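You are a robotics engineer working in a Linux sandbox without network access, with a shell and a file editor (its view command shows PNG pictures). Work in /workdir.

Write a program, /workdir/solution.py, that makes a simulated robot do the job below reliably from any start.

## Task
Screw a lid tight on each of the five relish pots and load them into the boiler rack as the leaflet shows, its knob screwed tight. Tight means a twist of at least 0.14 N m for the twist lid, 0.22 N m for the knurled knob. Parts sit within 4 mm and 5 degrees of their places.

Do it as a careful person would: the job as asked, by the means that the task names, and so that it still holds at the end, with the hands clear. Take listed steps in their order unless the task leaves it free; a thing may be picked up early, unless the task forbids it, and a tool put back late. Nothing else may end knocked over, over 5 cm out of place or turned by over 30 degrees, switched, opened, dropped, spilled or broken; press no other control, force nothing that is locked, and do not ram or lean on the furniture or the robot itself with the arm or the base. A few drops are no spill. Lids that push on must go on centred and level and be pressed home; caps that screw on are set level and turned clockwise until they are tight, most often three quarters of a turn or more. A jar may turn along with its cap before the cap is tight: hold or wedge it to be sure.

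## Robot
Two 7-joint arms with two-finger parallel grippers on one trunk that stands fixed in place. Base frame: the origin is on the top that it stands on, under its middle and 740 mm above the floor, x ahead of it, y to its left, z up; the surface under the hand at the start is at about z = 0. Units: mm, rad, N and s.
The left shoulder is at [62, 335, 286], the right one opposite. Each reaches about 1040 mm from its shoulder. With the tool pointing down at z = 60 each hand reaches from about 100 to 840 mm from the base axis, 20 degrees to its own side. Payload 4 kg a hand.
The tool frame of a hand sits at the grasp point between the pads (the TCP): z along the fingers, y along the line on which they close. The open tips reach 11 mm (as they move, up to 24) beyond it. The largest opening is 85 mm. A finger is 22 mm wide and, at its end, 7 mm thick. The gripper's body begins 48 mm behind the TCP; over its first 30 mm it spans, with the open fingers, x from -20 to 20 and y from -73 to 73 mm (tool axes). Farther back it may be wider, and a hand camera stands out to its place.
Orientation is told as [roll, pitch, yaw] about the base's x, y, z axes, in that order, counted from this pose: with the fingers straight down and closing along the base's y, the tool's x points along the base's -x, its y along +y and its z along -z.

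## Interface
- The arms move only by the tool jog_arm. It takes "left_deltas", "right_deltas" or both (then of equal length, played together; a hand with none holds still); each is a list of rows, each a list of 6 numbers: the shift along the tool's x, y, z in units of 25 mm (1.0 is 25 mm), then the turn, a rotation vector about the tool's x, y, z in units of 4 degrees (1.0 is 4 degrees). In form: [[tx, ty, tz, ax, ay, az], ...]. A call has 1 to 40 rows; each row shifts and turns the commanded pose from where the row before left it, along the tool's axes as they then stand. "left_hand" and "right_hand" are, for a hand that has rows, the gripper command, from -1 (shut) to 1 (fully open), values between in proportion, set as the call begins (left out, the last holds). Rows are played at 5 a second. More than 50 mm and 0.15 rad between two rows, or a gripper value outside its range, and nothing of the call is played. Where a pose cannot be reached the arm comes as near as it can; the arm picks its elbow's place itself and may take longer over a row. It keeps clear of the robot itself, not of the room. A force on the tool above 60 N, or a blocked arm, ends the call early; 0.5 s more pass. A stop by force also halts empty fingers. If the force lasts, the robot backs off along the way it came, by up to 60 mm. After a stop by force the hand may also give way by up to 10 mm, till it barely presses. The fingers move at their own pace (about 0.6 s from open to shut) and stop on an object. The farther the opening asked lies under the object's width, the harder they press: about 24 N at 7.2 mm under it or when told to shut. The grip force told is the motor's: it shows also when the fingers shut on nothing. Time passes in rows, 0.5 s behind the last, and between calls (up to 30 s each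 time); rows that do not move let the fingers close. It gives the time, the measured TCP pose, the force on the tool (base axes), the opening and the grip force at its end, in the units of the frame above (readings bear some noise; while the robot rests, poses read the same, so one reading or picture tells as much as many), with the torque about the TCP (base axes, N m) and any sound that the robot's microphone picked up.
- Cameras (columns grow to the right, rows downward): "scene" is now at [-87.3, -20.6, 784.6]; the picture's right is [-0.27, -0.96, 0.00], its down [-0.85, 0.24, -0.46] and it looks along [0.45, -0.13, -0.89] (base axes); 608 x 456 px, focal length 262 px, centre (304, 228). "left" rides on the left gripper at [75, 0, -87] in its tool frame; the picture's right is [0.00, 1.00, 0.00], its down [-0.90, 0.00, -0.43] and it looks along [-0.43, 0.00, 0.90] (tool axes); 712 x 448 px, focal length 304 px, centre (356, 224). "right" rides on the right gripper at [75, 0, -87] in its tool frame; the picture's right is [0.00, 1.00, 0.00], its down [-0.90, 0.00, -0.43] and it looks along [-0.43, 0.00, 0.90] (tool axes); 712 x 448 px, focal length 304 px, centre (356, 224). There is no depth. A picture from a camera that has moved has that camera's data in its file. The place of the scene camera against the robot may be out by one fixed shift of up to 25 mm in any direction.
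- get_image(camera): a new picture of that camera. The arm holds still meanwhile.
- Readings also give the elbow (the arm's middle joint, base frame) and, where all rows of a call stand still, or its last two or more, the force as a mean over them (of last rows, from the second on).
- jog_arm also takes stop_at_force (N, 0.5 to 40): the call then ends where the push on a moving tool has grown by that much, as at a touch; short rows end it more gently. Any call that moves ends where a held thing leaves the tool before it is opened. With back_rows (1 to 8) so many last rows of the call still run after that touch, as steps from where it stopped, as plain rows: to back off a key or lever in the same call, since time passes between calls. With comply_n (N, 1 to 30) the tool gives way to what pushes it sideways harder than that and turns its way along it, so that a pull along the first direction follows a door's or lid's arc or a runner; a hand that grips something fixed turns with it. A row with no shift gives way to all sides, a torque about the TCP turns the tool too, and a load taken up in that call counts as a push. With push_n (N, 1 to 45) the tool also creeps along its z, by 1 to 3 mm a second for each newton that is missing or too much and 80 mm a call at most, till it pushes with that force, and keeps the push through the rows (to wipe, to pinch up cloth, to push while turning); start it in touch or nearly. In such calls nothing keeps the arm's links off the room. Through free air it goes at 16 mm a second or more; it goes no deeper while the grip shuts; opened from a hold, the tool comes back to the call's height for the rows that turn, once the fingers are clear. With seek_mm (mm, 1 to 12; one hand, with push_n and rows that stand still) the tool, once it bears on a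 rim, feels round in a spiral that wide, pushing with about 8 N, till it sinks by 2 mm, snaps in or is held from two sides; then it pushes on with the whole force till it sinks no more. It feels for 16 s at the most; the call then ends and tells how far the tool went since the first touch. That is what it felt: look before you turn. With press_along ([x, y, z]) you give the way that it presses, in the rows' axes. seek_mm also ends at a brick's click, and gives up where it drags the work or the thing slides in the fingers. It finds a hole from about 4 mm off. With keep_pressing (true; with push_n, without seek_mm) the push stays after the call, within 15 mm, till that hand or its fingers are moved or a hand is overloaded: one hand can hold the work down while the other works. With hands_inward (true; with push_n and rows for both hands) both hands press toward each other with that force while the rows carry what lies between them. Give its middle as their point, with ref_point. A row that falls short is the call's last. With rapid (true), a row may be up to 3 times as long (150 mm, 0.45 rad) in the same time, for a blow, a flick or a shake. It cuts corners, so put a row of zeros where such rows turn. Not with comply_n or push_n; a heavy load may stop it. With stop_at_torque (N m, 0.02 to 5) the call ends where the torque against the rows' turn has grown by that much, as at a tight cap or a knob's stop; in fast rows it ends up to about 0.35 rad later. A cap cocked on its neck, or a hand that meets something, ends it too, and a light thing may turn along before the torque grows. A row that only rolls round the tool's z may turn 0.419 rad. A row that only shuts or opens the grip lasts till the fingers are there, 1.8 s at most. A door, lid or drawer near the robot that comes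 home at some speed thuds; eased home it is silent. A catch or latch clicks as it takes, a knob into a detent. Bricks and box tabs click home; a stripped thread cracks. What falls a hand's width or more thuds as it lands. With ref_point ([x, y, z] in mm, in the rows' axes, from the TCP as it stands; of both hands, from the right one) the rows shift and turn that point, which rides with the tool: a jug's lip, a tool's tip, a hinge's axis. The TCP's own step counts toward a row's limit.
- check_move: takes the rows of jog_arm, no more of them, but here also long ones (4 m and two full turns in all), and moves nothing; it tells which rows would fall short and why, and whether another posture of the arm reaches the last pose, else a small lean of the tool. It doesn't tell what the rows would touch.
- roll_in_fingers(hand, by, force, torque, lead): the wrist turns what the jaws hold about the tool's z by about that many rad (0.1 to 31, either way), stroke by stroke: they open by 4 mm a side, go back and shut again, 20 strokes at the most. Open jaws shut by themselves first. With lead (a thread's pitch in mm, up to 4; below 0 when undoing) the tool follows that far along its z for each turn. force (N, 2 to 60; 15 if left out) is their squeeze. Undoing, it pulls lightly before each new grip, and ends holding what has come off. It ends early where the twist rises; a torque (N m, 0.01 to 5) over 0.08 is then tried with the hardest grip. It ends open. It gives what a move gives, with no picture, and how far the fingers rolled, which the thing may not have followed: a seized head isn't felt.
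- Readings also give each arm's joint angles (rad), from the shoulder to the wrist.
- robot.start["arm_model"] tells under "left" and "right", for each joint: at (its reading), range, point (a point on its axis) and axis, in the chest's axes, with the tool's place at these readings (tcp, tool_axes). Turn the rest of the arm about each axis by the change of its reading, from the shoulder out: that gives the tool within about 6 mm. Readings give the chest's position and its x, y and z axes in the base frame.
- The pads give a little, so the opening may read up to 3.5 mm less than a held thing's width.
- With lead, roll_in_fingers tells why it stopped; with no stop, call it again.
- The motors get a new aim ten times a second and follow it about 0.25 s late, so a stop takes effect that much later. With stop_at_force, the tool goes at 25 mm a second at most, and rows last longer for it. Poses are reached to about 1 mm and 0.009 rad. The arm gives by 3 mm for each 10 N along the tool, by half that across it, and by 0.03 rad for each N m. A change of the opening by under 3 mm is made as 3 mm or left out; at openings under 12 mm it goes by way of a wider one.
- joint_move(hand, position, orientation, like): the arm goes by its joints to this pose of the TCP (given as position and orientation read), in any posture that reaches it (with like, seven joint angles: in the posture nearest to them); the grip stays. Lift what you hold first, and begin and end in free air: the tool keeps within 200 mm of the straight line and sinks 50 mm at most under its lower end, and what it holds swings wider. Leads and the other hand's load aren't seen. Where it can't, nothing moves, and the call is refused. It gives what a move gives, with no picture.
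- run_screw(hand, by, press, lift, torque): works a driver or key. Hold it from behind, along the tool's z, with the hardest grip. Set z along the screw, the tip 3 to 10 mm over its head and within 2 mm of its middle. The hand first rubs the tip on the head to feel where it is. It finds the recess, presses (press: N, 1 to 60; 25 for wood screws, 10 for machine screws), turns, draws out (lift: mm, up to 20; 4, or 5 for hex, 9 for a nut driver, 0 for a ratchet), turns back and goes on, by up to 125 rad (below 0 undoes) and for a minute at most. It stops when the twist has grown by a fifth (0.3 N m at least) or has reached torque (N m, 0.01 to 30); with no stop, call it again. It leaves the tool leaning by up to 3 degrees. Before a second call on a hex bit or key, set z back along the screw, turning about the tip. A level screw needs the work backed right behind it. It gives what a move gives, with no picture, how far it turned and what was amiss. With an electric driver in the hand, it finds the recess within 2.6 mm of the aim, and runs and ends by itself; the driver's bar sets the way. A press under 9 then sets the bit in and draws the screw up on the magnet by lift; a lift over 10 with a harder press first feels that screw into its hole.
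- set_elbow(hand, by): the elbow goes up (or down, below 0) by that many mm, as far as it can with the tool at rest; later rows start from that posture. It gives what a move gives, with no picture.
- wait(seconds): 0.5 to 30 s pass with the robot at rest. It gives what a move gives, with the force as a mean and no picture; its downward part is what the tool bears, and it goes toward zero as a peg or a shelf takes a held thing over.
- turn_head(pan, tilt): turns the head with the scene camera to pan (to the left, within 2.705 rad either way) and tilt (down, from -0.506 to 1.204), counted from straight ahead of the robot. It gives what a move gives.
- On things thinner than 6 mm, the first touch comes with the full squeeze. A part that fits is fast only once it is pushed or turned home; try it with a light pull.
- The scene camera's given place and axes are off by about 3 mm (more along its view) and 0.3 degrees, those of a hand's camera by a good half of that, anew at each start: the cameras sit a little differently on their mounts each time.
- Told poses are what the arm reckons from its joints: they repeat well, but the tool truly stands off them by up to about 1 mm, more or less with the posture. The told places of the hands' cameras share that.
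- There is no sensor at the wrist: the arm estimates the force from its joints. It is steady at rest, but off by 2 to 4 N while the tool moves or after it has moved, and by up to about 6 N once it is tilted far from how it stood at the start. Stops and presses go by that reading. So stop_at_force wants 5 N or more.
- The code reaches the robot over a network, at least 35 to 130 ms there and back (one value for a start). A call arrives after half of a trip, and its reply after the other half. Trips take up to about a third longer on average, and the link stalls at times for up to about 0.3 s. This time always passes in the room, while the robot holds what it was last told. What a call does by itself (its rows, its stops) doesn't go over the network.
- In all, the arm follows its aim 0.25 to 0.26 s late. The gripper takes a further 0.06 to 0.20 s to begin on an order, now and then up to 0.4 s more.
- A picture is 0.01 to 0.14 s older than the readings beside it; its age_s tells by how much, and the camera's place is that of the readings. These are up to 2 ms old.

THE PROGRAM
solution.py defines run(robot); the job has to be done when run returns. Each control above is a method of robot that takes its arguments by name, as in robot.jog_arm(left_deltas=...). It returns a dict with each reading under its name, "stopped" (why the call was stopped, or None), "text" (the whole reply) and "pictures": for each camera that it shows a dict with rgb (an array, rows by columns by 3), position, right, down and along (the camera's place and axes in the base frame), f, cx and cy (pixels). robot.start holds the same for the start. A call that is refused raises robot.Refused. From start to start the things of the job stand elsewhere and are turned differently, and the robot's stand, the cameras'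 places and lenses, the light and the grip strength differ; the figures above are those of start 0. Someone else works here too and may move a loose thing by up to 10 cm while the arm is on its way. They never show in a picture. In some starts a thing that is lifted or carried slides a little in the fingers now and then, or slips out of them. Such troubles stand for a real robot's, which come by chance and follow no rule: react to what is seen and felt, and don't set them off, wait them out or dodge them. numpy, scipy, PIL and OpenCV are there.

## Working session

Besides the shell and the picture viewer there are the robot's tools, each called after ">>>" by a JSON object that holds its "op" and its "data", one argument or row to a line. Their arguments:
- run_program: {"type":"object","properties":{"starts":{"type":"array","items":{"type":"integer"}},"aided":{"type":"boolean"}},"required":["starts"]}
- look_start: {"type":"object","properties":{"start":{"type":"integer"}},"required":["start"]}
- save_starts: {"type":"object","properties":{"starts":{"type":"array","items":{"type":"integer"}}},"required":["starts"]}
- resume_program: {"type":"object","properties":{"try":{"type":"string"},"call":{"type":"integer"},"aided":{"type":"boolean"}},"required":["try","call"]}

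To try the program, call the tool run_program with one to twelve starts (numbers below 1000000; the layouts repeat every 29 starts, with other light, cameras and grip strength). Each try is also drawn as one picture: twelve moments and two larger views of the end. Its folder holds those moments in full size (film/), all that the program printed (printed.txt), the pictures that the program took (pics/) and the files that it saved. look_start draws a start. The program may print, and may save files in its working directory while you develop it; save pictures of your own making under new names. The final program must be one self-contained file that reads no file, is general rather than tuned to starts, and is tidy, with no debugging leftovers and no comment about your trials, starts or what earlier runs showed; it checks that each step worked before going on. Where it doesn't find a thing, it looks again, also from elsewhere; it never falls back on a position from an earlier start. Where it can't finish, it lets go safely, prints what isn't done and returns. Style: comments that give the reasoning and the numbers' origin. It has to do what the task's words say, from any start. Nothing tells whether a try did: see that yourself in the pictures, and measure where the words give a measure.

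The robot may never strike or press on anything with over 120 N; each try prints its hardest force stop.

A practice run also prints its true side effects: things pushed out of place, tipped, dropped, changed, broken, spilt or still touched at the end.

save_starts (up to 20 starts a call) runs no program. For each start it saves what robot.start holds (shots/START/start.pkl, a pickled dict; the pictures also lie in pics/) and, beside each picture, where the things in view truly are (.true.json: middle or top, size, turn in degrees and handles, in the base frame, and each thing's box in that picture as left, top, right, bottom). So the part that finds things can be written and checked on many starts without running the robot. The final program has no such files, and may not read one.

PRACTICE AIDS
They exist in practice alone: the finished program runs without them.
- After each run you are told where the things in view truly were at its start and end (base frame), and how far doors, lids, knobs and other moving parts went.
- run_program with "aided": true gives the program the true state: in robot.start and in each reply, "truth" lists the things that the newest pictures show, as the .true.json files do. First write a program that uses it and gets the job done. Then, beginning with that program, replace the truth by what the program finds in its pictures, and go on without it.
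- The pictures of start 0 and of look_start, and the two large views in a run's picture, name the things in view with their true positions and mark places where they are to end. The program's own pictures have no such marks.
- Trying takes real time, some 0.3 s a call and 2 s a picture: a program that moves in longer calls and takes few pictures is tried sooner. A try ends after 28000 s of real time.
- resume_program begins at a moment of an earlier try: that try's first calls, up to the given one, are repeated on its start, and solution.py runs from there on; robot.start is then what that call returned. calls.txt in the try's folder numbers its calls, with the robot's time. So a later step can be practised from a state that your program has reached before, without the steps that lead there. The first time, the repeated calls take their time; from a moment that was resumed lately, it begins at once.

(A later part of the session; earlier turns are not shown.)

```bash
cd /workdir; sed -n 420,520p src/2_eyes.py; cat src/3_room.py
```

```text
        if scores.max() < 0.15:
            return False
        *foot, angle = places[int(scores[1] > 1.3 * scores[0])]
        axis, turn = rack.foot, Rotation.from_rotvec(angle * UP)
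        for thing in stack:
            thing.foot, thing.angle = foot + turn.apply(thing.foot - axis), thing.angle + angle
        return True

    @staticmethod
    def find_lid_over(picture, seat):
        """The place of a lid over this ring or leaning out of it, at whatever height; or None."""
        place = fit_near(picture, Thing(LID, seat + UP * 80), 28, SLIDES + RISES, in_view=0.4)
        return place[:3] if picture.likeness(LID, place, 0.3) > 1 else None

    @staticmethod
    def measure_holes(picture, rack):
        """The rack's own angle shows only in its pattern of holes."""
        rack.angle = fit([picture], [HOLES], np.array([(*rack.foot, radians(n)) for n in range(72)]), 1, TURNS)[3]

    @staticmethod
    def measure_load(picture, arm):
        """Allow for what the load has slid in the fingers; False if it does not show between them."""
        thing, load = arm.carried(), arm.load
        rims = OUTLINES[thing.kind][0] + [KNOB_SHANK] * (thing.kind is KNOB)
        moves = [[*heading(arm.pose.yaw), 0], *RISES, [*arm.axes[:, 1], 0]] + TURNS * (thing.kind is DIVIDER)
        places = np.array([
            fit([picture], rims, [*thing.foot, thing.angle] + spacing * lattice(counts[:len(moves)]) @ moves,
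                step, moves, in_view=0.3)
            for counts, spacing, step in (([1, 1, 2, 12], 1, 0.7), ([4, 4, 1, 4], 3, 3))])
        # Along the line of sight a fit scatters by 2 mm, more than the grasp does. So it counts
        # only if it is clearly better than any fit near the place where the thing was grasped.
        stayed, slid = picture.scores(rims, places, 1.5, in_view=0.3)
        *foot, angle = places[int(slid > 1.1 * stayed)]
        if slid > 1.1 * stayed:
            load.offset = arm.axes.T @ (foot - arm.at) * [1, 0, 1]
        load.angle = angle - arm.pose.yaw
        return max(stayed, slid) > 0.25

    # ------------------------------------------------------------------ parts that have fallen

    def strange(self, picture, kind):
        """The map of this kind's colour, less the lids that are known."""
        closed = self.room.known(CLOSED_POT, self.room.loaded)
        lids = self.room.known(LID) + [Thing(LID, pot.foot + UP * (LID_HOME - PLATE_TOP)) for pot in closed]
        return picture.without([hull(lid, margin=0.5) for lid in lids]).strength(OUTLINES[kind][0][0].colour)

    def patches(self, picture, kind):
        """The places of patches that have this kind's colour and about its size, but are no known thing."""
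        table, rack = self.room.table, self.room.known(RACK)[0]
        mask = cv2.morphologyEx(np.uint8(self.strange(picture, kind) > 0.7), cv2.MORPH_OPEN, np.ones((3, 3)))
        _, _, sizes, middles = cv2.connectedComponentsWithStats(mask)
        for size, middle in zip(sizes[1:, cv2.CC_STAT_AREA], middles[1:]):
            ray = np.append((middle - picture.centre) / picture.focal, 1) @ picture.axes
            high, low = ((z - picture.position[2]) / ray[2] for z in (POST_TOP, 10))
            in_rack = apart(picture.position + high * ray, rack.foot) < RACK.radius
            depth = high if in_rack else low
            place, area = picture.position + depth * ray, size * (depth / picture.focal) ** 2 / np.linalg.norm(ray)
            # From any side the knob covers 900 mm2 or more, and a lid between 600 and 2300; but of one
            # that lies on or between the other lids, little is left.
            least = 200 if in_rack and kind is LID else 550
            if depth > 0 and least < area < 3500 and (table.low < place[:2]).all() and (place[:2] < table.high).all():
                yield place

    def fit_fallen(self, pictures, kind, place):
        """The part near this place whose silhouettes cover most of its colour and least of any other; or None."""
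        maps = [self.strange(picture, kind) for picture in pictures]
        gains = [np.nan_to_num(strength - 0.5) for strength in maps]

        def lying(values):
            return Fallen(kind, values[:3], Rotation.from_rotvec([*values[3:], 0]))

        def silhouettes(values):
            hulls = lying(values).hulls()
            return [picture.covered(hulls) for picture in pictures]

        def loss(values):
            return -sum(cv2.mean(gain, mask)[0] * cv2.countNonZero(mask)
                        for gain, mask in zip(gains, silhouettes(values)))

        bounds = [(middle - 40, middle + 40) for middle in place[:2]] + [(0, place[2] + 40)] + [(-pi, pi)] * 2
        best = differential_evolution(loss, bounds, popsize=12, tol=0.003, polish=False, seed=0).x
        # Unlike a shadow or a glare, a part stands out from what is round it.
        pairs = list(zip(maps, silhouettes(best)))
        inside = np.concatenate([strength[mask > 0] for strength, mask in pairs])
        around = np.concatenate([strength[cv2.dilate(mask, np.ones((11, 11))) > mask] for strength, mask in pairs])
        shows = np.isfinite(inside).sum() > 0.12 * len(inside) and np.nanmean(inside) - np.nanmean(around) > 0.5
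        return lying(best) if shows else None
# ---------------------------------------------------------------------------- the room

# The head's mast as the hand cameras show it: a round foot, a plate over it and a pole that leans back.
MAST_FOOT = ((0, 0, 50, 42), (0, 0, 40, 92))
MAST = np.array([(x, y, 100, 15) for x in range(-96, 61, 12) for y in (-14, 14)]
                + [(*point, 24) for point in np.linspace((0, 0, 120), (-130, 0, 760), 30)])


def cylinder_gap(spheres, cylinders):
    """The least gap between spheres and cylinders (x, y, radius, top) that stand on the table."""
    if not len(cylinders):
        return np.inf
    cylinders = np.asarray(cylinders, float)
    out = np.linalg.norm(spheres[:, None, :2] - cylinders[:, :2], axis=2) - cylinders[:, 2]
    over = spheres[:, None, 2] - cylinders[:, 3]
    gap = np.where((out > 0) & (over > 0), np.hypot(out, over), np.maximum(out, over))
    return (gap - spheres[:, 3:]).min()


def sphere_gap(a, b):
    return (np.linalg.norm(a[:, None, :3] - b[:, :3], axis=2) - a[:, 3:] - b[:, 3]).min()


class Room:
    """What is known of the surroundings, and the ways through them."""

    def __init__(self, arms):
        self.arms = arms
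        self.table = self.leaflet = None
        self.loose = []    # things on the table, the rack among them
        self.loaded = []   # things in the rack
        self.parked = {}   # the spheres of each arm where it rests

    def rest(self, arm, pose, opening, load=None):
        """Note where this arm keeps still while the other one works."""
        hand, links = arm.spheres(pose, opening, load)
        self.parked[arm] = np.vstack([hand[::3] + [0, 0, 0, 10], links])

    def known(self, kind, things=None):
        return [thing for thing in (self.loose if things is None else things) if thing.kind is kind]

    def gap(self, arm, poses, opening, load=None, ignore=()):
        """The least room that the arm has in these poses, with the other arm parked."""
        bodies = [arm.spheres(pose, opening, load) for pose in poses]
        if any(body is None for body in bodies):
            return -np.inf
        hand, links = (np.vstack(part) for part in zip(*bodies))
        whole = np.vstack([hand, links])
        parts = [(*thing.foot[:2], radius, thing.foot[2] + top)
                 for thing in self.loose + self.loaded
                 if thing not in ignore and not (load and thing is load.thing)
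                 for radius, top in thing.kind.solids]
        bases = [(*other.shoulder[:2], 48, 335) for other in self.arms]
        mast = min(cylinder_gap(hand, MAST_FOOT), sphere_gap(whole, MAST))
        rough = [cylinder_gap(hand, bases), (self.leaflet.distance(whole[:, :3]) - whole[:, 3]).min()]
        rough += [sphere_gap(whole, spheres) for other, spheres in self.parked.items() if other is not arm]
        # The less well a thing's shape and place are known, the more is kept away from it.
        return min(cylinder_gap(hand, parts), mast - 5, min(rough) - 12, self.wall_gap(arm, bodies))

    def from_wall(self, points):
        """The wall stands 15 mm or more behind that edge of the table which lies behind the leaflet."""
        normal, edge = max(self.table.edges, key=lambda edge: edge[0] @ self.leaflet.back)
        return edge + 15 - points[..., :3] @ normal

    def wall_gap(self, arm, bodies):
        """The elbow is 60 mm thick to its side and may stray by 50; an arm that stands nearer leans away."""
        hand, elbows = np.vstack([hand for hand, _ in bodies]), np.array([links[0] for _, links in bodies])
        return min((self.from_wall(hand) - hand[:, 3]).min() - 12,
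                   self.from_wall(elbows).min() - min(110, self.from_wall(arm.shoulder) + 8))

    def exits(self, arm, pose, opening, load):
        """Polar corners over all the parts that the hand gets to from this pose in a straight line.

        It goes straight up, up and towards the shoulder, or up and back along the fingers. Where a
        stop has left it at the edge of its reach, any way up that ends within reach will do.
        """
        least, outward = min(self.gap(arm, [pose], opening, load), 4) - 4, heading(arm.azimuth(pose.at))
        slants = [UP, UP - 0.4 * outward]
        slants += [UP - 0.6 * np.sign(pose.lean) * heading(pose.yaw)] if abs(pose.lean) > 0.1 else []
        slants += [] if arm.joints(pose) else [UP + outward, UP - outward]
        for shift in [0 * UP] + [rise * slant for rise in (40, 80, 120, 180, 260) for slant in slants]:
            if (self.overhead(arm, pose.moved(shift), opening, load)
                    and self.gap(arm, line(pose, pose.moved(shift), 15.0), opening, load) >= least):
                yield arm.polar(pose.moved(shift))

    @staticmethod
    def overhead(arm, pose, opening, load):
        body = arm.spheres(pose, opening, load)
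        return body is not None and (body[0][:, 2] - body[0][:, 3]).min() > STUD_TOP + 10

    def way(self, arm, goal, shunned=()):
        """The polar corners of a clear way to the goal, or None. shunned are ways not to take again.

        It crosses over all the parts, since they may have been moved. An A* search picks the
        crossing, with a wide margin and without winding the wrist if there is such a one.
        """
        opening = arm.load.thing.kind.width if arm.load else arm.opening
        first, last = arm.polar(arm.pose), arm.polar(goal)

        def clears(a, b, margin):
            poses = arm.sweep([a, b], 25.0)
            return self.gap(arm, poses, opening, arm.load) > margin and (margin < 0 or not any(map(arm.winds, poses)))

        def length(a, b):
            return np.linalg.norm((a - b) * [(a[1] + b[1]) / 2, 1, 1, 150, 300])

        starts, ends = (list(self.exits(arm, pose, opening, arm.load)) for pose in (arm.pose, goal))
        between = product(np.linspace(first[0], last[0], 3), (190, 330, 480, 640), (210, 320, 420),
                          {first[3], 0, last[3]}, {first[4], last[4]})
        corners = starts + ends + [corner for corner in np.array(list(between))
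                                   if self.overhead(arm, arm.cartesian(corner), opening, arm.load)]
        taken = {(tuple(a), tuple(b)) for way in shunned for a, b in zip(way[1:-2], way[2:-1])}
        rooms = [self.gap(arm, [arm.cartesian(corner)], opening, arm.load) for corner in corners]
        for margin in (15, 0, -8):
            usable = {index for index, room in enumerate(rooms) if room > margin}
            finals = usable & set(range(len(starts), len(starts + ends)))
            queue = [(0, length(first, corners[index]), [index]) for index in usable if index < len(starts)]
            heapq.heapify(queue)
            for _ in range(400 if finals else 0):
                while queue and queue[0][2][-1] not in usable:
                    heapq.heappop(queue)
                if not queue:
                    break
                _, cost, path = heapq.heappop(queue)
                here = corners[path[-1]]
                if len(path) > 1:
                    before = corners[path[-2]]
                    if (tuple(before), tuple(here)) in taken or not clears(before, here, margin):
                        continue
                if path[-1] in finals:
                    return [first, *(corners[index] for index in path), last]
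                usable.remove(path[-1])
                for index in usable:
                    further = cost + length(here, corners[index]) + 40
                    heapq.heappush(queue, (further + 1.5 * length(corners[index], last), further, path + [index]))
        return None

    def free_places(self, thing):
        """Places on the table with room round them for the thing and a hand, and how much room."""
        places = self.table.grid(25, margin=thing.kind.radius + 30)
        others = [(*other.foot[:2], other.kind.radius) for other in self.loose if other is not thing]
        others = np.array(others + [(*arm.shoulder[:2], 48) for arm in self.arms] + [(10, 0, 65)])
        room = (np.linalg.norm(places[:, None, :2] - others[:, :2], axis=2) - others[:, 2]).min(axis=1)
        room = np.minimum(room, self.leaflet.distance(places)) - thing.kind.radius
        return [(place, space) for place, space in zip(places, room) if space > 20]
```

```bash
cd /workdir; sed -n 1,450p src/4_job.py
```

```text
# ---------------------------------------------------------------------------- the job

LEANS = np.radians([0, -10, 12, -20, 24, -30, 34, 42, 50, 58, 65])   # tried in turn until a thing is in reach
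RACK_LEAN = radians(25)   # with more lean the camera sees little of the rack, so a stopover is better
LOOK_BACK = 130.0   # from so far behind a grasp the hand camera shows the largest part whole
CLEAR = 185.0       # a hand at this height carries any load over the rack's stud
SPARE = 16.0        # the fingers come down so much wider than the thing; in the rack there is room for half
MISREAD = 3.5       # the pads give, so the opening may read so far from a held thing's width
LIFT = 15.0         # a thing leaves and nears the table straight up and down for so far
LID_STROKE = radians(60)     # the last 24 degrees of the thread, and what the pads give
KNOB_STROKE = radians(225)   # five of the knob's eight flats, so that each grip meets two


@dataclass
class Grasp:
    arm: Arm
    pose: Pose
    merit: float


class Job:
    def __init__(self, robot):
        self.link = Link(robot)
        self.arms = [Arm(self.link, "left"), Arm(self.link, "right")]
        self.room = Room(self.arms)
        self.eyes = Eyes(self.link, self.room)
        self.parking = {}
        self.rack = self.divider = None
        self.surveyed = self.troubled = False
        self.lost = None              # the kind of a light part that may lie any way up
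        self.working = self.arms[0]   # the arm that was last sent somewhere
        self.tried = Counter()        # how often each grasp was chosen: a repeat counts against it

    def placed(self, kind):
        return self.room.known(kind, self.room.loaded)

    def to_do(self):
        """The steps that are still due, in the leaflet's order; what the rack and the hand hold decides."""
        load, closed, knob = self.working.load, self.placed(CLOSED_POT), self.placed(KNOB)
        slack = load and load.thing.kind is CLOSED_POT and not load.thing.done
        steps = [(self.troubled, "clearing up", self.recover),
                 (not self.surveyed, "finding the parts", self.begin),
                 (self.lost, "retrieving a part", self.retrieve),
                 (not self.divider, "setting the divider", self.set_divider),
                 (not (self.divider and self.divider.done), "turning the divider", self.turn_divider),
                 (slack and not load.lean and any(self.meetings(self.working)), "tightening a lid", self.tighten_lid),
                 (load, "seating a pot", self.seat_pot),
                 (len(self.placed(POT) + closed) < POT.count, "fetching the pots", self.fetch_pot),
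                 (not all(pot.done for pot in closed), "lifting a pot to tighten its lid", self.lift_out),
                 (len(closed) < POT.count, "setting the lids", self.set_lid),
                 (not self.placed(DISC), "setting the disc", self.set_disc),
                 (not knob, "setting the knob", self.set_knob),
                 (not (knob and knob[0].done), "tightening the knob", self.tighten_knob)]
        return [(name, step) for due, name, step in steps if due]

    # ------------------------------------------------------------------ moving about

    def travel(self, arm, goal):
        """Park the other arm, then take a clear way to the goal."""
        self.park(self.other(arm))
        self.working = arm
        self.untangle(arm)
        self.take_way(arm, goal)
        if self.untangle(arm):
            self.take_way(arm, goal)

    def untangle(self, arm):
        """Close to its base an arm may turn over, which leaves its joints near their stops. True if it had."""
        if arm.load or not arm.turned_over:
            return False
        try:
            self.take_way(arm, self.aloft(arm, -10))
        except Trouble:
            arm.go(arm.pose.level(Leaflet.HEIGHT + 80))
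        arm.unwind(self.aloft(arm, -10))
        return True

    def take_way(self, arm, goal):
        shunned = []
        while len(shunned) < 6 and (way := self.room.way(arm, goal, shunned)):
            poses = arm.sweep(way, 28.0 if arm.load else 40.0)[1:]
            if arm.can_follow(poses):
                # Beside the wall the elbow is checked every few rows.
                rows, stray = (6, 35) if self.room.from_wall(arm.shoulder) < 200 else (len(poses), 90)
                for first in range(0, len(poses), rows):
                    arm.follow(poses[first:first + rows])
                    arm.lift_elbow(stray)
                if np.linalg.norm(arm.at - goal.at) > 4:
                    arm.go(goal)
                return
            shunned.append(way)
        raise Trouble(f"no clear way for the {arm.name} arm")

    def other(self, arm):
        return self.arms[arm is self.arms[0]]

    def park(self, arm):
        if np.linalg.norm(arm.at - self.parking[arm].at) > 10:
            self.untangle(arm)
            self.take_way(arm, self.parking[arm])

    @staticmethod
    def aloft(arm, outward, distance=380.0, lean=0.0):
        """A pose high over the leaflet, so many degrees to the arm's own side."""
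        azimuth = arm.side * radians(outward)
        return Pose(arm.shoulder + distance * heading(azimuth), azimuth, lean).level(400)

    # ------------------------------------------------------------------ finding things

    def look(self, arm):
        """Take a picture with this hand, and check the hold on its load."""
        picture = self.eyes.from_hand(arm)
        if not arm.load:
            return picture
        kind = arm.load.thing.kind
        if abs(arm.width - kind.width) > MISREAD or not self.eyes.measure_load(picture, arm):
            raise Trouble(f"the {kind.name} has slipped in the fingers")
        # The divider hides little: the rack shows through its rings.
        return picture if kind is DIVIDER else picture.without([hull(arm.carried())])

    def look_at_rack(self, arm):
        picture, expected = self.look(arm), self.rack.foot
        if not self.eyes.measure_rack(picture, self.rack):
            raise Trouble("the rack does not show")
        if apart(self.rack.foot, expected) > 12:
            raise Trouble("the rack has been moved")
        return picture

    def begin(self):
        """Find the table, the leaflet and the parts, and true up the hand cameras on the rack."""
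        for arm in self.arms:
            # Straight up first; turned inwards, the hand is then clear of a wall on either side.
            arm.go(arm.pose.level(400))
        for arm in sorted(self.arms, key=lambda arm: arm.side * arm.at[1], reverse=True):
            arm.unwind(self.aloft(arm, -10))
        from_head, from_hands = [self.eyes.from_head(pan) for pan in HEAD_PANS], []
        for arm in self.arms:
            from_hands.append(self.look(arm))
            arm.go(self.aloft(arm, -10, 560, radians(35)))
            from_hands.append(self.look(arm))
            arm.go(self.aloft(arm, -10))
        self.eyes.map_room(from_head, from_hands)
        for arm in self.arms:
            for outward, distance in ((25, 380), (10, 380), (0, 380), (-10, 400), (-20, 430)):
                self.parking[arm] = self.aloft(arm, outward, distance)
                if self.room.wall_gap(arm, [arm.spheres(self.parking[arm], WIDE_OPEN)]) > 15:
                    break
            self.room.rest(arm, self.parking[arm], WIDE_OPEN)
        self.search({kind: kind.count for kind in KINDS})
        if not self.room.known(RACK):
            raise Trouble("no rack in sight")
        self.rack = self.room.known(RACK)[0]
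        for arm in self.arms:
            self.true_up(arm)
        self.surveyed = True

    def views(self):
        """Pictures of the table from one place after another."""
        if self.surveyed:
            yield from map(self.eyes.from_head, HEAD_PANS)
        for (distance, lean), outward, arm in product(((420, 0), (600, 25), (280, 0), (760, 45)),
                                                      (-40, 30, -10, -75), self.arms):
            pose = self.aloft(arm, outward, distance, radians(lean)).level(330)
            if self.room.gap(arm, [pose], WIDE_OPEN) > 10 and self.room.way(arm, pose):
                self.travel(arm, pose)
                yield self.look(arm)

    def search(self, wanted):
        """Look round until so many loose parts of each kind are known."""
        views = self.views()
        while any(len(self.room.known(kind)) < count for kind, count in wanted.items()):
            picture = next(views, None)
            if not picture:
                self.eyes.refuted = []
                return
            self.eyes.update(picture)

    def true_up(self, arm):
        """Look at the rack from two opposite sides: the camera's own error changes sign between them."""
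        pictures = []
        for _ in range(6):
            pose = Pose(self.rack.foot + UP * 175, arm.azimuth(self.rack.foot) + radians(80 if pictures else -80))
            if self.room.gap(arm, [pose], WIDE_OPEN) < 10:
                return
            self.travel(arm, pose)
            picture = self.look(arm)
            self.eyes.update(picture)
            if not self.eyes.measure_rack(picture, self.rack) or apart(self.rack.foot, pose.at) > 12:
                pictures = []
            elif pictures:
                return self.eyes.calibrate(arm, [*pictures, picture], self.rack)
            else:
                pictures = [picture]
        raise Trouble("could not measure the rack")

    # ------------------------------------------------------------------ picking up and putting down

    def room_at(self, arm, thing, pose):
        """The least gap as the open fingers come up to the thing along their own line."""
        return self.room.gap(arm, pose.approach(), thing.kind.width + SPARE, ignore=[thing])

    def grasp(self, arm, thing, foot, lean):
        """The best grasp with this lean on the thing at that place, or None."""
        grasps = []
        for twist in range(-105, 106, 15):
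            pose = holding(thing.kind, foot, arm.azimuth(foot) + radians(twist), lean)
            if arm.joints(pose):
                gap = min(self.room_at(arm, thing, pose),
                          self.room.gap(arm, [pose.back(LOOK_BACK)], WIDE_OPEN, ignore=[thing]) - 4)
                # Room beyond 14 mm is no gain; twist, lean and a long reach all cost accuracy.
                cost = abs(twist) * (0.04 + 0.1 * abs(lean)) + 15 * abs(lean) + 0.01 * apart(foot, arm.shoulder)
                if gap > 2:
                    grasps.append(Grasp(arm, pose, min(gap, 14) - cost - 20 * arm.winds(pose)))
        for grasp in sorted(grasps, key=lambda grasp: -grasp.merit):
            load, lifted = Load(thing, grasp.pose.axes.T @ (foot - grasp.pose.at), lean, 0.0), grasp.pose.raised(LIFT)
            if arm.joints(lifted) and any(True for _ in self.room.exits(arm, lifted, thing.kind.width, load)):
                return grasp
        return None

    def plan(self, thing, serves):
        """The thing, a grasp for it, and a stopover if that hand cannot take it straight in; or None.

        serves(arm, lean) tells whether a hand that holds it so can put it into the rack.
        """
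        def key(grasp):
            return thing, grasp.arm, grasp.pose.lean

        def direct(grasp):
            return bool(abs(grasp.pose.lean) < RACK_LEAN and serves(grasp.arm, grasp.pose.lean))

        def worth(grasp):
            return grasp.merit + 40 * direct(grasp) + 2 * (grasp.arm is self.working) - 5 * self.tried[key(grasp)]

        grasps = []
        for arm in self.arms:
            found = (self.grasp(arm, thing, thing.foot, lean) for lean in LEANS)
            grasps += islice(filter(None, found), 3)
        takers = [arm for arm in self.arms if serves(arm, 0.0)]
        for grasp in sorted(grasps, key=worth, reverse=True):
            if not self.room.way(grasp.arm, grasp.pose.back(LOOK_BACK)):
                continue
            stopover = None if direct(grasp) else self.resting_place(thing, grasp.arm, grasp.pose.lean, takers)
            if stopover or serves(grasp.arm, grasp.pose.lean):
                self.tried[key(grasp)] += 1
                return thing, grasp, stopover
        return None

    def resting_place(self, thing, arm, lean, takers):
        """A free place and yaw where this hand can set the thing down and one of the takers take it."""
        def cost(entry):
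            place, space = entry
            cramp = arm.cramp(Pose(place, arm.azimuth(place), max(lean, 0.0)))
            return apart(place, thing.foot) + apart(place, self.rack.foot) - 4 * min(space, 60) + 3 * cramp

        def well_in_reach(taker, place):
            return 300 < apart(place, taker.shoulder) < 650

        for place, _ in sorted(self.room.free_places(thing), key=cost):
            if any(well_in_reach(taker, place) for taker in takers):
                giving = self.grasp(arm, thing, place, lean)
                if giving and any(self.grasp(taker, thing, place, 0.0) for taker in takers):
                    return place, giving.pose.yaw
        return None

    def fetch(self, kind, serves):
        """Get a thing of that kind into a hand that can put it into the rack; returns that hand."""
        near = self.rack.foot
        for _ in range(8):
            self.search({kind: 1})
            things = sorted(self.room.known(kind), key=lambda thing: apart(thing.foot, near))
            plan = next(filter(None, (self.plan(thing, serves) for thing in things)), None)
            if not plan:
                break
            thing, grasp, stopover = plan
            if not self.pick(grasp, thing):
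                near = thing.foot
            elif stopover:
                self.put_down(grasp.arm, *stopover)
                near = stopover[0]
            else:
                return grasp.arm
        # They may be likenesses seen from afar, or lie another way up: the next try looks anew.
        self.refute(things)
        self.lost = kind if kind in SHAPES else None
        raise Trouble(f"no {kind.name} {'can be brought to the rack' if things else 'is in sight'}")

    def refute(self, things):
        self.room.loose = [thing for thing in self.room.loose if thing not in things]
        self.eyes.refuted += things

    def pick(self, grasp, thing):
        """Look, grasp and lift. False if the thing was not where it was thought to be."""
        arm, kind, expected = grasp.arm, thing.kind, thing.foot
        arm.opening = WIDE_OPEN
        self.travel(arm, grasp.pose.back(LOOK_BACK))
        picture = self.look(arm)
        self.eyes.update(picture)
        if apart(thing.foot, expected) > 20:
            return False
        if thing not in self.room.loose or not self.eyes.measure(picture, thing):
            self.refute([thing])
            return False
        pose = holding(kind, thing.foot, grasp.pose.yaw, grasp.pose.lean)
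        if self.room_at(arm, thing, pose) < 1:
            return False
        # One more look with the tips just over it, since someone may have moved it meanwhile.
        arm.opening = kind.width + SPARE
        short = min((kind.height - kind.tips + 14) / cos(pose.lean), 60)
        arm.go(pose.back(LOOK_BACK - 30), pose.back(short), within=0.8)
        if not (self.eyes.confirm(self.look(arm), thing) and self.take_hold(arm, thing, pose)):
            arm.opening = kind.width + SPARE
            arm.follow([arm.pose] * 2)
            arm.go(pose.back(90))
            return False
        self.room.loose.remove(thing)
        arm.go(pose.raised(LIFT), step=6)
        return True

    @staticmethod
    def take_hold(arm, thing, pose):
        """Feel the way to the grasp and shut the fingers; False if they meet something or miss the thing."""
        # The force estimate jumps now and then, so a touch counts only if it comes again.
        if arm.feel(pose, 3.5) and arm.feel(pose):
            return False
        arm.grip(0)
        if abs(arm.width - thing.kind.width) > MISREAD:
            return False
        # The pads have drawn it to the middle between them.
        arm.load = Load(thing, arm.axes.T @ (thing.foot - arm.at) * [1, 0, 1], pose.lean, thing.angle - pose.yaw)
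        return True

    def put_down(self, arm, place, yaw):
        """Set the load on the table. A part that may not be upright stays lost until it is examined."""
        self.travel(arm, arm.pose_for(place + UP * (LIFT + 5), yaw))
        if not self.lost:
            self.eyes.measure_load(self.eyes.from_hand(arm), arm)
        for _ in range(3):
            if not arm.feel(arm.pose_for(place - UP * 4, yaw)) or arm.load_foot()[2] < 3:
                break
        thing = self.let_go(arm, SPARE)
        thing.foot[2], thing.blur = 0.0, 3.0
        if not self.lost:
            self.room.loose.append(thing)
        arm.go(arm.pose.back(90))

    def put_aside(self, arm):
        place = self.resting_place(arm.load.thing, arm, arm.load.lean, self.arms)
        if not place:
            raise Trouble(f"no free place for the {arm.load.thing.kind.name}")
        self.put_down(arm, *place)

    @staticmethod
    def let_go(arm, spare):
        thing, arm.load = arm.carried(), None
        arm.grip(thing.kind.width + spare)
        return thing

    # ------------------------------------------------------------------ putting things into the rack

    def reaches(self, arm, kind, foot, yaws, lean=0.0):
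        """Whether the hand has room to hold a thing at this seat, and over it, in all these yaws."""
        poses = [holding(kind, foot, yaw, lean) for yaw in yaws]
        poses += [pose.level(205) for pose in poses]
        # The fingers' way between the loaded parts is fixed by the choice of yaws.
        ignore = self.room.loaded + ([] if kind is POT else [self.rack])
        return self.room.gap(arm, poses, kind.width + SPARE / 2, ignore=ignore) > 3

    def on_post(self, z):
        return self.rack.foot + UP * z

    def spoke(self, foot):
        return atan2(foot[1] - self.rack.foot[1], foot[0] - self.rack.foot[0])

    def across_spoke(self, arm, foot, lean=0.0):
        """A yaw in which the hand can hold a pot in the ring at this place, or None.

        Only fingers that close across the ring's spoke fit between the post and the other pots.
        """
        return next((yaw for yaw in arm.yaws(foot, self.spoke(foot), pi) if self.reaches(arm, POT, foot, [yaw], lean)),
                    None)

    @staticmethod
    def rarest(mine, others):
        """Of the seats that this arm can serve, those that the other one cannot go first."""
        if not mine:
            raise Trouble("no seat is in reach")
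        return min(mine.items(), key=lambda item: item[0] in others)

    def bring(self, arm, seat, yaw, height, back=None):
        """Carry the load over its seat, and measure the rack and the hold there; returns the picture.

        A hand that leans forwards stays back, or its load would hide the seat.
        """
        back = max(0.0, 130 * tan(arm.load.lean)) if back is None else back
        over = arm.pose_for(seat, yaw).level(height)
        poses = [over.moved(-share * back * heading(yaw)) for share in (1, 0.7, 0.4, 0)]
        clear = (pose for pose in poses if self.room.gap(arm, [pose], arm.width, arm.load) > 5)
        self.travel(arm, next(clear, over))
        return self.look_at_rack(arm)

    @staticmethod
    def insert(arm, seat, yaw, entry):
        """Lower the load to its seat. entry is the height of its foot where it could first catch."""
        seated, drop = arm.pose_for(seat, yaw), entry - seat[2]
        arm.go(seated.level(arm.at[2]), seated.raised(drop + 7), within=0.6)
        for attempt in range(4):
            if attempt:
                arm.press(8, seek_mm=2 + attempt)
            arm.feel(arm.pose.raised(seat[2] - 3 - arm.load_foot()[2]))
            # The foot's height is known to a mm or two; the more often the seek finds it held, the more is allowed.
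            if arm.load_foot()[2] - seat[2] < max(min(drop / 2, 6), 1.2 * attempt):
                return
        raise Trouble(f"the {arm.load.thing.kind.name} does not go down to its seat")

    def leave(self, arm, seat, spare):
        """Let go of the seated load, draw back and see that it stays; returns it."""
        thing = replace(self.let_go(arm, spare), foot=seat)
        self.room.loaded.append(thing)
        arm.go(arm.pose.level(CLEAR))
        picture = self.look_at_rack(arm)
        if not self.eyes.confirm(picture, thing):
            self.room.loaded.remove(thing)
            raise Trouble(f"the {thing.kind.name} does not show in its place")
        return thing

    def set_divider(self):
        def serves(arm, lean):
            yaws = arm.azimuth(self.rack.foot) + np.array([-FIFTH, 0, FIFTH]) / 2
            return self.reaches(arm, DIVIDER, self.on_post(PLATE_TOP), yaws, lean)

        arm = self.fetch(DIVIDER, serves)
        picture = self.bring(arm, self.on_post(PLATE_TOP), arm.azimuth(self.rack.foot), CLEAR + 5)
        self.eyes.measure_holes(picture, self.rack)
        yaw = arm.yaws(self.rack.foot, self.rack.angle + RING_TO_HOLES - arm.load.angle, FIFTH)[0]
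        # Its hub is 10 mm over its feet, so it meets the stud when they are that far below the tip.
        self.insert(arm, self.on_post(PLATE_TOP), yaw, entry=STUD_TOP - 10)
        self.divider = self.leave(arm, self.on_post(PLATE_TOP), SPARE)

    def turn_divider(self):
        """The round hub may have turned in the fingers: check the rings' angle, and put it right."""
        arm = self.working
        for attempt in range(4):
            self.eyes.measure_holes(self.look_at_rack(arm), self.rack)
            miss = wrap(self.rack.angle + RING_TO_HOLES - self.divider.angle, FIFTH)
            # 4 mm are allowed, of which the pots' play takes 1.5; a degree is one more.
            if abs(miss) < radians(1 + attempt / 3):
                self.divider.done = True
                return
            pose = holding(DIVIDER, self.divider.foot, arm.pose.yaw, arm.pose.lean)
            arm.opening = DIVIDER.width + SPARE
```

```bash
cd /workdir; sed -n 451,900p src/4_job.py
```

```text
            arm.go(pose.level(arm.at[2]), pose.raised(STUD_TOP - DIVIDER.tips), within=0.8)
            if not self.take_hold(arm, self.divider, pose):
                raise Trouble("the fingers have missed the hub")
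            arm.load = None
            arm.go(holding(DIVIDER, self.divider.foot + UP, pose.yaw + miss, pose.lean))
            self.divider.angle += miss
            arm.grip(DIVIDER.width + SPARE)
            arm.go(arm.pose.level(CLEAR))
        raise Trouble("the divider's rings do not stand as the leaflet shows")

    def empty_rings(self, arm, lean):
        """The empty rings that the hand can serve, each with a yaw."""
        yaws = {ring: self.across_spoke(arm, self.divider.ring(ring), lean) for ring in range(POT.count)
                if not self.pot_in(ring)}
        return {ring: yaw for ring, yaw in yaws.items() if yaw is not None}

    def pot_in(self, ring):
        pots = self.placed(POT) + self.placed(CLOSED_POT)
        return next((pot for pot in pots if apart(pot.foot, self.divider.ring(ring)) < POT.radius), None)

    def fetch_pot(self):
        if CLOSED_POT not in self.eyes.sought:
            self.fetch(POT, self.empty_rings)
        elif not self.free_jammed_pot():
            self.fetch(CLOSED_POT, self.empty_rings)

    def free_jammed_pot(self):
        """A closed pot that has fallen onto its ring may jam there askew: take it off. False if none shows."""
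        arm = self.working
        seat = next(self.divider.ring(ring) for ring in range(POT.count) if not self.pot_in(ring))
        arm.opening = CLOSED_POT.width + SPARE
        self.travel(arm, Pose(seat - CAMERA[0] * heading(arm.azimuth(seat)), arm.azimuth(seat)).level(CLEAR + 25))
        lid = self.eyes.find_lid_over(self.look_at_rack(arm), seat)
        if lid is None:
            return False
        if apart(lid, seat) < 5:
            self.room.loaded.append(Thing(CLOSED_POT, seat))   # it has gone down after all
            return True
        # It leans over the edge of its foot that has caught on the ring, 65 mm under the lid's middle.
        way, tilt = atan2(*(lid - seat)[1::-1]), asin(min(apart(lid, seat) / 60, 0.6))
        lid[2] = RING_TOP - POT.radius * sin(tilt) + 65 * cos(tilt)
        pot = Thing(CLOSED_POT, lid - 65 * (heading(way) * sin(tilt) + UP * cos(tilt)))
        # Upright fingers that close across its lean stay over the other lids.
        tips = max(lid[2] - 8, LID_HOME + LID.height + 2)
        for yaw in arm.yaws(lid, way, pi):
            pose = Pose(lid, yaw).level(tips + tip_reach(CLOSED_POT.width))
            if self.room.gap(arm, [pose], arm.opening) > 0:
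                self.travel(arm, pose.level(CLEAR))
                arm.go(pose.raised(30), within=0.8)
                if self.take_hold(arm, pot, pose):
                    arm.load.lean = tilt * np.sign(cos(yaw - way))
                    arm.go(pose.raised(40), step=8)
                    return True
        raise Trouble("the fingers have missed the pot that has jammed in its ring")

    def seat_pot(self):
        arm = self.working
        ring, yaw = self.rarest(self.empty_rings(arm, arm.load.lean), self.empty_rings(self.other(arm), 0.0))
        self.bring(arm, self.divider.ring(ring), yaw, CLEAR - 28 + arm.load.thing.kind.tips)
        seat = self.divider.ring(ring)
        self.insert(arm, seat, yaw + wrap(self.spoke(seat) - yaw, pi), entry=RING_TOP)
        self.leave(arm, seat, SPARE / 2)
        self.eyes.sought = KINDS

    # ------------------------------------------------------------------ the lids

    def strokes(self, arm):
        """The open pots that the hand can serve, each with the first and last yaw of a stroke.

        The thread is half a turn long: the stroke takes nearly all of that if there is room.
        It ends with the fingers along or across the spoke, where they can open between the lids.
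        """
        found = {}
        for pot, stroke in product(self.placed(POT), np.radians([170, 125, 80])):
            foot = pot.foot + UP * (LID_HOME - PLATE_TOP)
            for middle in arm.yaws(foot, self.spoke(foot) + stroke / 2, pi / 2, radians(135) - stroke / 2):
                yaws = np.linspace(middle + stroke / 2, middle - stroke / 2, 8)
                if pot not in found and self.reaches(arm, LID, foot, yaws):
                    found[pot] = yaws[0], yaws[-1]
        return found

    def set_lid(self):
        arm = self.fetch(LID, lambda arm, lean: not lean and self.strokes(arm))
        pot, (first, last) = self.rarest(self.strokes(arm), self.strokes(self.other(arm)))
        # The pot has 1.5 mm of play in its ring, so the lid is aimed at the pot itself.
        if not self.eyes.measure(self.bring(arm, pot.foot, first, CLEAR + 20), pot, reach=4):
            raise Trouble("the open pot does not show in its ring")
        self.insert(arm, pot.foot + UP * (LID_STARTS - PLATE_TOP), first, entry=PLATE_TOP + POT.height)
        arm.press(6)
        arm.load, pot.kind = None, CLOSED_POT
        arm.spin(first - last, radians(8), push_n=6)
        arm.ease()
        arm.grip(LID.width + SPARE / 2)
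        arm.go(arm.pose.level(CLEAR))

    def meetings(self, arm):
        """Where this hand can hold out a closed pot: the pot's foot, its first pose, and the other hand's.

        The other hand points straight away from its shoulder, which keeps its wrist untwisted.
        """
        helper = self.other(arm)
        for distance, inward in product((665, 710, 755), (62, 70, 54, 46, 38, 30)):
            yaw = -helper.side * radians(inward)
            foot = (helper.shoulder + distance * heading(yaw)) * [1, 1, 0] + UP * 160
            stroke = [holding(CLOSED_POT, foot, yaw + side * LID_STROKE / 2, 0.0) for side in (1, -1)]
            if (all(abs(pose.yaw - arm.azimuth(foot)) < radians(130) for pose in stroke)
                    and self.room.gap(arm, stroke, WIDE_OPEN) > 10):
                yield foot, stroke[0], Pose(foot + UP * 22, yaw, radians(85)).back(6)

    def lift_out(self):
        """In its ring a pot spins at about 0.1 N m, and no second hand has room there: lift it by its lid."""
        pot = next(pot for pot in self.placed(CLOSED_POT) if not pot.done)
        for arm in (self.working, self.other(self.working)):
            yaw = self.across_spoke(arm, pot.foot)
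            if yaw is not None and any(self.meetings(arm)):
                break
        else:
            raise Trouble("no hand can take the closed pot")
        arm.opening = CLOSED_POT.width + SPARE / 2
        self.travel(arm, holding(CLOSED_POT, pot.foot, yaw, 0.0).level(CLEAR + 5))
        if not self.eyes.measure(self.look_at_rack(arm), pot, reach=4):
            raise Trouble("the lid does not show on its pot")
        pose = holding(CLOSED_POT, pot.foot, yaw, 0.0)
        arm.go(pose.level(arm.at[2]), pose.raised(24), within=0.8)
        if not self.take_hold(arm, pot, pose):
            raise Trouble("the fingers have missed the lid")
        self.room.loaded.remove(pot)
        arm.go(pose.raised(40), step=8)
        arm.go(pose.level(CLEAR + 30))

    def tighten_lid(self):
        """Hold the pot with the other hand, and twist the lid until that hand feels that it is tight."""
        arm, helper = self.working, self.other(self.working)
        foot, first, hold = next(self.meetings(arm))
        self.travel(arm, first)
        self.look(arm)
        arm.go(arm.pose_for(foot, first.yaw), within=0.8)
        self.room.rest(arm, arm.pose, CLOSED_POT.width, arm.load)
        helper.opening = WIDE_OPEN
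        try:
            self.take_way(helper, hold.back(85))
            try:
                helper.go(hold, step=12, within=1.0)
                self.twist_lid(arm, helper)
            finally:
                helper.grip(WIDE_OPEN)
                helper.go(helper.pose.back(85))
            self.park(helper)
        except Trouble:
            self.park(helper)
            raise
        finally:
            self.room.rest(arm, self.parking[arm], WIDE_OPEN)

    @staticmethod
    def twist_lid(arm, helper):
        """Hold the pot and turn the lid in small steps until it is tight.

        0.14 N m are asked for, but the mean of the two arms' readings may be off by 0.3, so only
        0.6 leave no doubt. A weak grip slips before that, at 0.35 N m or more. That shows in the
        opening, which grows by most of a mm as the pads climb over one of the lid's ridges.
        """
        start, slack = arm.pose, arm.twist - helper.twist
        helper.grip(0)
        if helper.width < POT.width / 2:
            # The lid has come up alone. It is set down from the fingertips' height.
            arm.load = Load(Thing(LID, arm.at), np.array([0, 0, tip_reach(LID.width) + 3]), 0.0, 0.0)
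            raise Trouble("the lid's thread has not taken")
        if abs(helper.width - POT.width) > MISREAD:
            raise Trouble("the second hand has no hold on the pot")
        felt = 0.0
        for _ in range(4):
            narrowest = arm.width
            for _ in range(20):
                # At the thread's end the twist grows by up to 0.2 N m a degree, so 3 degrees are a safe step.
                if arm.spin(LID_STROKE / 20, radians(4)) or arm.width < narrowest - 1.5:
                    break
                felt, narrowest = max(felt, (arm.twist - helper.twist - slack) / 2), min(narrowest, arm.width)
                if felt > (0.3 if arm.width > narrowest + 0.5 else 0.6):
                    arm.load.thing.done = True
                    return
            arm.grip(CLOSED_POT.width + SPARE / 2)
            arm.go(start)
            arm.grip(0)
        raise Trouble("the lid does not get tight")

    # ------------------------------------------------------------------ the disc and the knob

    def set_disc(self):
        def serves(arm, lean):
            return self.reaches(arm, DISC, self.on_post(POST_TOP), [arm.azimuth(self.rack.foot)], lean)

        arm = self.fetch(DISC, serves)
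        yaw = arm.azimuth(self.rack.foot)
        # The disc leaves the camera a band of 15 degrees; from this far back the band crosses the stud.
        self.bring(arm, self.rack.foot, yaw, 260, back=95 + 200 * tan(arm.load.lean))
        self.insert(arm, self.on_post(POST_TOP), yaw, entry=STUD_TOP)
        self.leave(arm, self.on_post(POST_TOP), SPARE)

    def set_knob(self):
        def serves(arm, lean):
            yaws = arm.azimuth(self.rack.foot) + np.linspace(-KNOB_STROKE, KNOB_STROKE, 7) / 2
            return not lean and self.reaches(arm, KNOB, self.on_post(KNOB_HOME), yaws)

        arm = self.fetch(KNOB, serves)
        yaw = arm.azimuth(self.rack.foot) + KNOB_STROKE / 2
        self.bring(arm, self.rack.foot, yaw, CLEAR + 10)
        self.insert(arm, self.on_post(KNOB_STARTS), yaw, entry=STUD_TOP)
        arm.press(5)
        arm.spin(KNOB_STROKE, radians(8), push_n=5)
        arm.ease()
        # If the thread has taken, the rack's 21 N hold the hand back from a pull of 7 mm.
        seated, knob = arm.pose, arm.carried()
        arm.feel(seated.raised(7))
        if arm.at[2] > seated.at[2] + 5:
            raise Trouble("the knob's thread has not taken")
        self.let_go(arm, 12)
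        self.room.loaded.append(replace(knob, foot=knob.foot * [1, 1, 0] + UP * (KNOB_STARTS - KNOB_PITCH / 2)))

    def tighten_knob(self):
        """Stroke by stroke until the twist rises. Past that point it grows by 0.05 N m a degree.

        The torque's reading jumps while the arm moves, so a stop alone proves nothing. The knob is
        tight when a stroke gets nowhere and the reading drops by well over the 0.22 N m that are
        asked for as the resting hand lets go.
        """
        arm, knob = self.working, self.placed(KNOB)[0]
        for _ in range(18):
            flats = (arm.azimuth(knob.foot) + KNOB_STROKE / 2 + 0.1 - arm.pose.yaw) // (pi / 4)
            start = holding(KNOB, knob.foot, arm.pose.yaw + flats * pi / 4, 0.0)
            if flats:
                arm.spin(arm.pose.yaw - start.yaw, radians(20))
            arm.lift_elbow(90)
            arm.go(start.level(arm.at[2]), start)
            arm.grip(0)
            if abs(arm.width - KNOB.width) > MISREAD:
                raise Trouble("the fingers have missed the knob")
            stroke = start.yaw - arm.azimuth(knob.foot) + KNOB_STROKE / 2
            if arm.spin(stroke, radians(10), stop_at_torque=0.3):
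                arm.spin(radians(5), radians(1.5))
            held, turned = arm.twist, start.yaw - arm.pose.yaw
            arm.grip(KNOB.width + 12)
            if turned < radians(45) and held - arm.twist > 0.35:
                knob.done = True
                return arm.go(arm.pose.level(CLEAR + 15))
            knob.foot[2] = max(knob.foot[2] - KNOB_PITCH * turned / (2 * pi), KNOB_HOME)
        raise Trouble("the knob does not get tight")

    # ------------------------------------------------------------------ when a step fails

    def recover(self):
        """Raise the hand, set down what it holds, and see anew what is where."""
        arm = self.working
        closed = arm.load and arm.load.thing.kind is CLOSED_POT
        if closed:
            self.eyes.sought = (RACK, DISC, DIVIDER, POT, CLOSED_POT, LID, KNOB)
        if arm.load and arm.load.thing.kind in SHAPES:
            self.lost = arm.load.thing.kind
        if arm.load and arm.width < arm.load.thing.kind.width - 8:
            arm.load = None
        if not arm.load and not arm.opening:
            arm.grip(min(arm.width + SPARE / 2, WIDE_OPEN))
        if arm.at[2] < CLEAR - 5:
            arm.go(arm.pose.level(CLEAR))
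        if arm.load:
            # Only a closed pot that is still held well goes on as it is.
            if not closed or arm.load.lean or not self.eyes.measure_load(self.eyes.from_hand(arm), arm):
                self.put_aside(arm)
        elif self.surveyed and not self.lost and not self.placed(KNOB):
            arm.grip(WIDE_OPEN)
            self.eyes.update(self.look(arm))
        if self.divider and self.divider.done and not self.placed(DISC) and not arm.load:
            self.take_stock()
        self.troubled = False

    def take_stock(self):
        """See what is in the rack: a pot may have fallen back into its ring, or stayed behind without its lid."""
        arm = min(self.arms, key=lambda arm: abs(apart(arm.shoulder, self.rack.foot) - 450))
        self.travel(arm, Pose(self.rack.foot, arm.azimuth(self.rack.foot)).level(CLEAR + 15))
        picture = self.look_at_rack(arm)
        for ring, kind in product(range(POT.count), (POT, CLOSED_POT)):
            known, seen = self.pot_in(ring), Thing(kind, self.divider.ring(ring))
            if (not known or known.kind is not kind) and self.eyes.measure(picture, seen, reach=4):
                self.room.loaded = [thing for thing in self.room.loaded if thing is not known] + [seen]
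        if all(map(self.pot_in, range(POT.count))):
            self.eyes.sought = KINDS
        disc = Thing(DISC, self.on_post(POST_TOP))
        if self.eyes.confirm(picture, disc):
            self.room.loaded.append(disc)

    def retrieve(self):
        """Find the lid or knob that is lost, and turn it until it stands upright on the table."""
        kind = self.lost
        for _ in range(6):
            if len(self.room.known(kind) + self.placed(CLOSED_POT if kind is LID else kind)) >= kind.count:
                break
            fallen = self.find_fallen(kind)
            if not fallen:
                self.lost = None
                raise Trouble(f"the {kind.name} is nowhere to be seen")
            if fallen.bottom < 5 and abs(fallen.axis[2]) > cos(radians(20)):
                thing = Thing(kind, fallen.middle * [1, 1, 0], blur=3.0)
                if self.feels_upright(thing) if kind is LID else fallen.axis[2] > 0:
                    self.room.loose.append(thing)
                    break
                fallen = Fallen(kind, thing.foot + UP * SHAPES[kind][-1][-1], Rotation.from_euler("x", pi))
            elif kind is LID and fallen.axis[2] < 0:
                # Its silhouette does not tell its sides apart, so it is laid flat by the shorter turn.
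                fallen.turn *= Rotation.from_euler("x", pi)
            self.turn_up(fallen)
        else:
            raise Trouble(f"the {kind.name} does not come to stand upright")
        self.lost = None

    def find_fallen(self, kind):
        """Examine each patch of the part's colour, beginning with those near the hand that last held it."""
        last, examined = self.working.at, []
        self.working.grip(WIDE_OPEN)
        for picture in chain([self.look(self.working)], self.views()):
            for place in sorted(self.eyes.patches(picture, kind), key=lambda place: apart(place, last)):
                if all(apart(place, other) > 25 for other in examined):
                    examined.append(place)
                    pictures = self.look_round(place)
                    if len(pictures) > 1 and (fallen := self.eyes.fit_fallen(pictures, kind, place)):
                        return fallen
        return None

    def look_round(self, place):
        """Three close pictures of this place, from sides as far apart as the arms can get."""
        def merit(stand):
            arm, pose = stand
            distances = [np.linalg.norm(pose.at + pose.axes @ CAMERA - picture.position) for picture in pictures]
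            return min(distances, default=0) + 100 * (arm is self.working) - 2 * arm.cramp(pose) - 100 * pose.lean

        # So far ahead of the place and beside it, the camera still has it in view and clear of the fingers.
        stands, pictures, offsets = [], [], (70, -50, 30 + 110j, 30 - 110j, -50 + 100j, -50 - 100j)
        for arm, offset, lean in product(self.arms, offsets, np.radians([0, 25, 45])):
            aim = place + abs(offset) * heading(arm.azimuth(place) + np.angle(offset))
            pose = Pose(aim, arm.azimuth(aim), lean).back(140)
            if self.room.gap(arm, [pose], WIDE_OPEN) > 10:
                stands.append((arm, pose))
        while stands and len(pictures) < 3:
            (arm, pose), *stands = sorted(stands, key=merit, reverse=True)
            arm.opening = WIDE_OPEN
            if self.room.way(arm, pose):
                self.travel(arm, pose)
                pictures.append(self.look(arm))
        return pictures

    def feels_upright(self, lid):
        """A lid's two sides look much alike, but shut fingers go 9 mm further down into its hollow."""
        def tips_at(z):
            return Pose(lid.foot + UP * (z + PAD_HALF_WIDTH * abs(sin(lean))), yaw, lean).back(tip_reach(0))

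        plan = self.plan(lid, lambda arm, lean: True)
        if not plan:
            raise Trouble("no hand gets to the fallen lid")
        arm, yaw, lean = plan[1].arm, plan[1].pose.yaw, plan[1].pose.lean
        self.travel(arm, plan[1].pose.back(LOOK_BACK))
        arm.grip(0)
        arm.go(tips_at(25), within=0.8)
        if arm.feel(tips_at(4)):
            arm.feel(tips_at(4))
        upright = arm.at[2] > tips_at(7.5).at[2]
        arm.go(tips_at(25), plan[1].pose.back(LOOK_BACK))
        return upright

    def turns(self, fallen):
        """Grasps across the part's level diameter, best first: kind, arm, pose and the lean to set it down with.

        Low over the table the hand can lean from -40 to 65 degrees, and from -50 to 80 with the part
        under it. So one turn leaves an upturned lid some 65 degrees short, from where it falls upright.
        """
        grasps, axis, width = [], fallen.axis, fallen.kind.width
        for arm, twist, lean, depth in product(self.arms, np.radians(range(-120, 121, 5)),
                                               np.radians(range(-40, 66, 15)), (10, 5, 0)):
            yaw = arm.azimuth(fallen.middle) + twist
            if abs(axis @ heading(yaw + pi / 2)) < 0.1:
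                upright = wrap(lean + atan2(axis @ heading(yaw), axis[2]) - radians(15)) + radians(15)
                last = float(np.clip(upright, radians(-50), radians(80)))
                lowest = fallen.middle[2] - depth * cos(lean) - PAD_HALF_WIDTH * abs(sin(lean))
                pose = Pose(fallen.middle, yaw, lean).back(tip_reach(width) - depth).raised(max(0, 3 - lowest))
                cost = (8 * abs(upright - last) + 5 * abs(axis @ pose.axes[:, 1]) + lean ** 2 + last ** 2 / 2
                        + abs(twist) / 3 - depth / 5 + arm.cramp(pose) / 100 + self.tried[fallen.kind, arm, lean])
                grasps.append((Grasp(arm, pose, -cost), last))
        for grasp, last in sorted(grasps, key=lambda entry: -entry[0].merit):
            if self.room.gap(grasp.arm, grasp.pose.approach(), width + 12) > 1 and not grasp.arm.winds(grasp.pose):
                yield fallen.kind, grasp.arm, grasp.pose, last

    def pinches(self, fallen):
        """The same for a lid that stands on edge between the pots: its top is pinched, if need be beside the stud."""
        if fallen.kind is not LID or abs(fallen.axis[2]) > cos(radians(45)):
            return
        for depth, aside, arm in product((12, 9, 6), (0, 10, -10, 18, -18), self.arms):
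            for yaw in arm.yaws(fallen.middle, atan2(*fallen.axis[1::-1]) + pi / 2, pi):
                upwards = np.cross(fallen.axis, heading(yaw))
                tips = fallen.middle + aside * heading(yaw) + (25 - depth) * upwards * np.sign(upwards[2])
                pose = Pose(tips, yaw).back(tip_reach(LID_ON_EDGE.width))
                # The stud is 3 mm thinner than the post whose radius it is given.
                if self.room.gap(arm, pose.approach(), LID_ON_EDGE.width + 12) > -1.5:
                    yield LID_ON_EDGE, arm, pose, 0.0

    def turn_up(self, fallen):
        """Pick the part up, and set it down at a free place as nearly upright as the hand can turn it."""
        for kind, arm, pose, lean in chain(islice(self.turns(fallen), 40), islice(self.pinches(fallen), 10)):
            thing = Thing(kind, fallen.middle)
            if self.room.way(arm, pose.back(90)) and (rest := self.resting_place(thing, arm, lean, self.arms)):
                break
        else:
            raise Trouble(f"no hand can take the fallen {fallen.kind.name}")
        self.tried[kind, arm, pose.lean] += 1
        arm.opening = kind.width + 12
        self.travel(arm, pose.back(90))
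        arm.go(pose.back(50), within=0.8)
        if not self.take_hold(arm, thing, pose):
            raise Trouble(f"the fingers have missed the fallen {kind.name}")
        # Its foot is taken to lie under its middle, as low as the part will reach when it is turned.
        axes = Pose(pose.at, pose.yaw, lean).axes
        turned = Fallen(fallen.kind, 0 * UP, Rotation.from_matrix(axes @ pose.axes.T) * fallen.turn)
        arm.load.offset, arm.load.lean = arm.load.offset + axes.T @ UP * turned.bottom, lean
        arm.go(pose.raised(40), step=8)
        self.put_down(arm, *rest)

    def finish(self):
        """Leave both hands empty and clear of the work."""
        try:
            if self.working.load:
                self.put_aside(self.working)
            for arm in self.parking:
                self.park(arm)
        except Trouble as trouble:
            print(f"drawing back: {trouble}")


def run(robot):
    job, failures = Job(robot), Counter()
    # A step that has failed eight times will not get better; clearing up still comes first.
    while (steps := job.to_do()) and failures[steps[0][0]] < 8:
        name, step = steps[0]
        try:
            step()
        except Trouble as trouble:
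            print(f"{name}: {trouble}")
            failures[name] += 1
            job.troubled = True
    job.finish()
    print("Not done: " + ", ".join(name for name, _ in steps) if steps else "The rack is loaded.")
```

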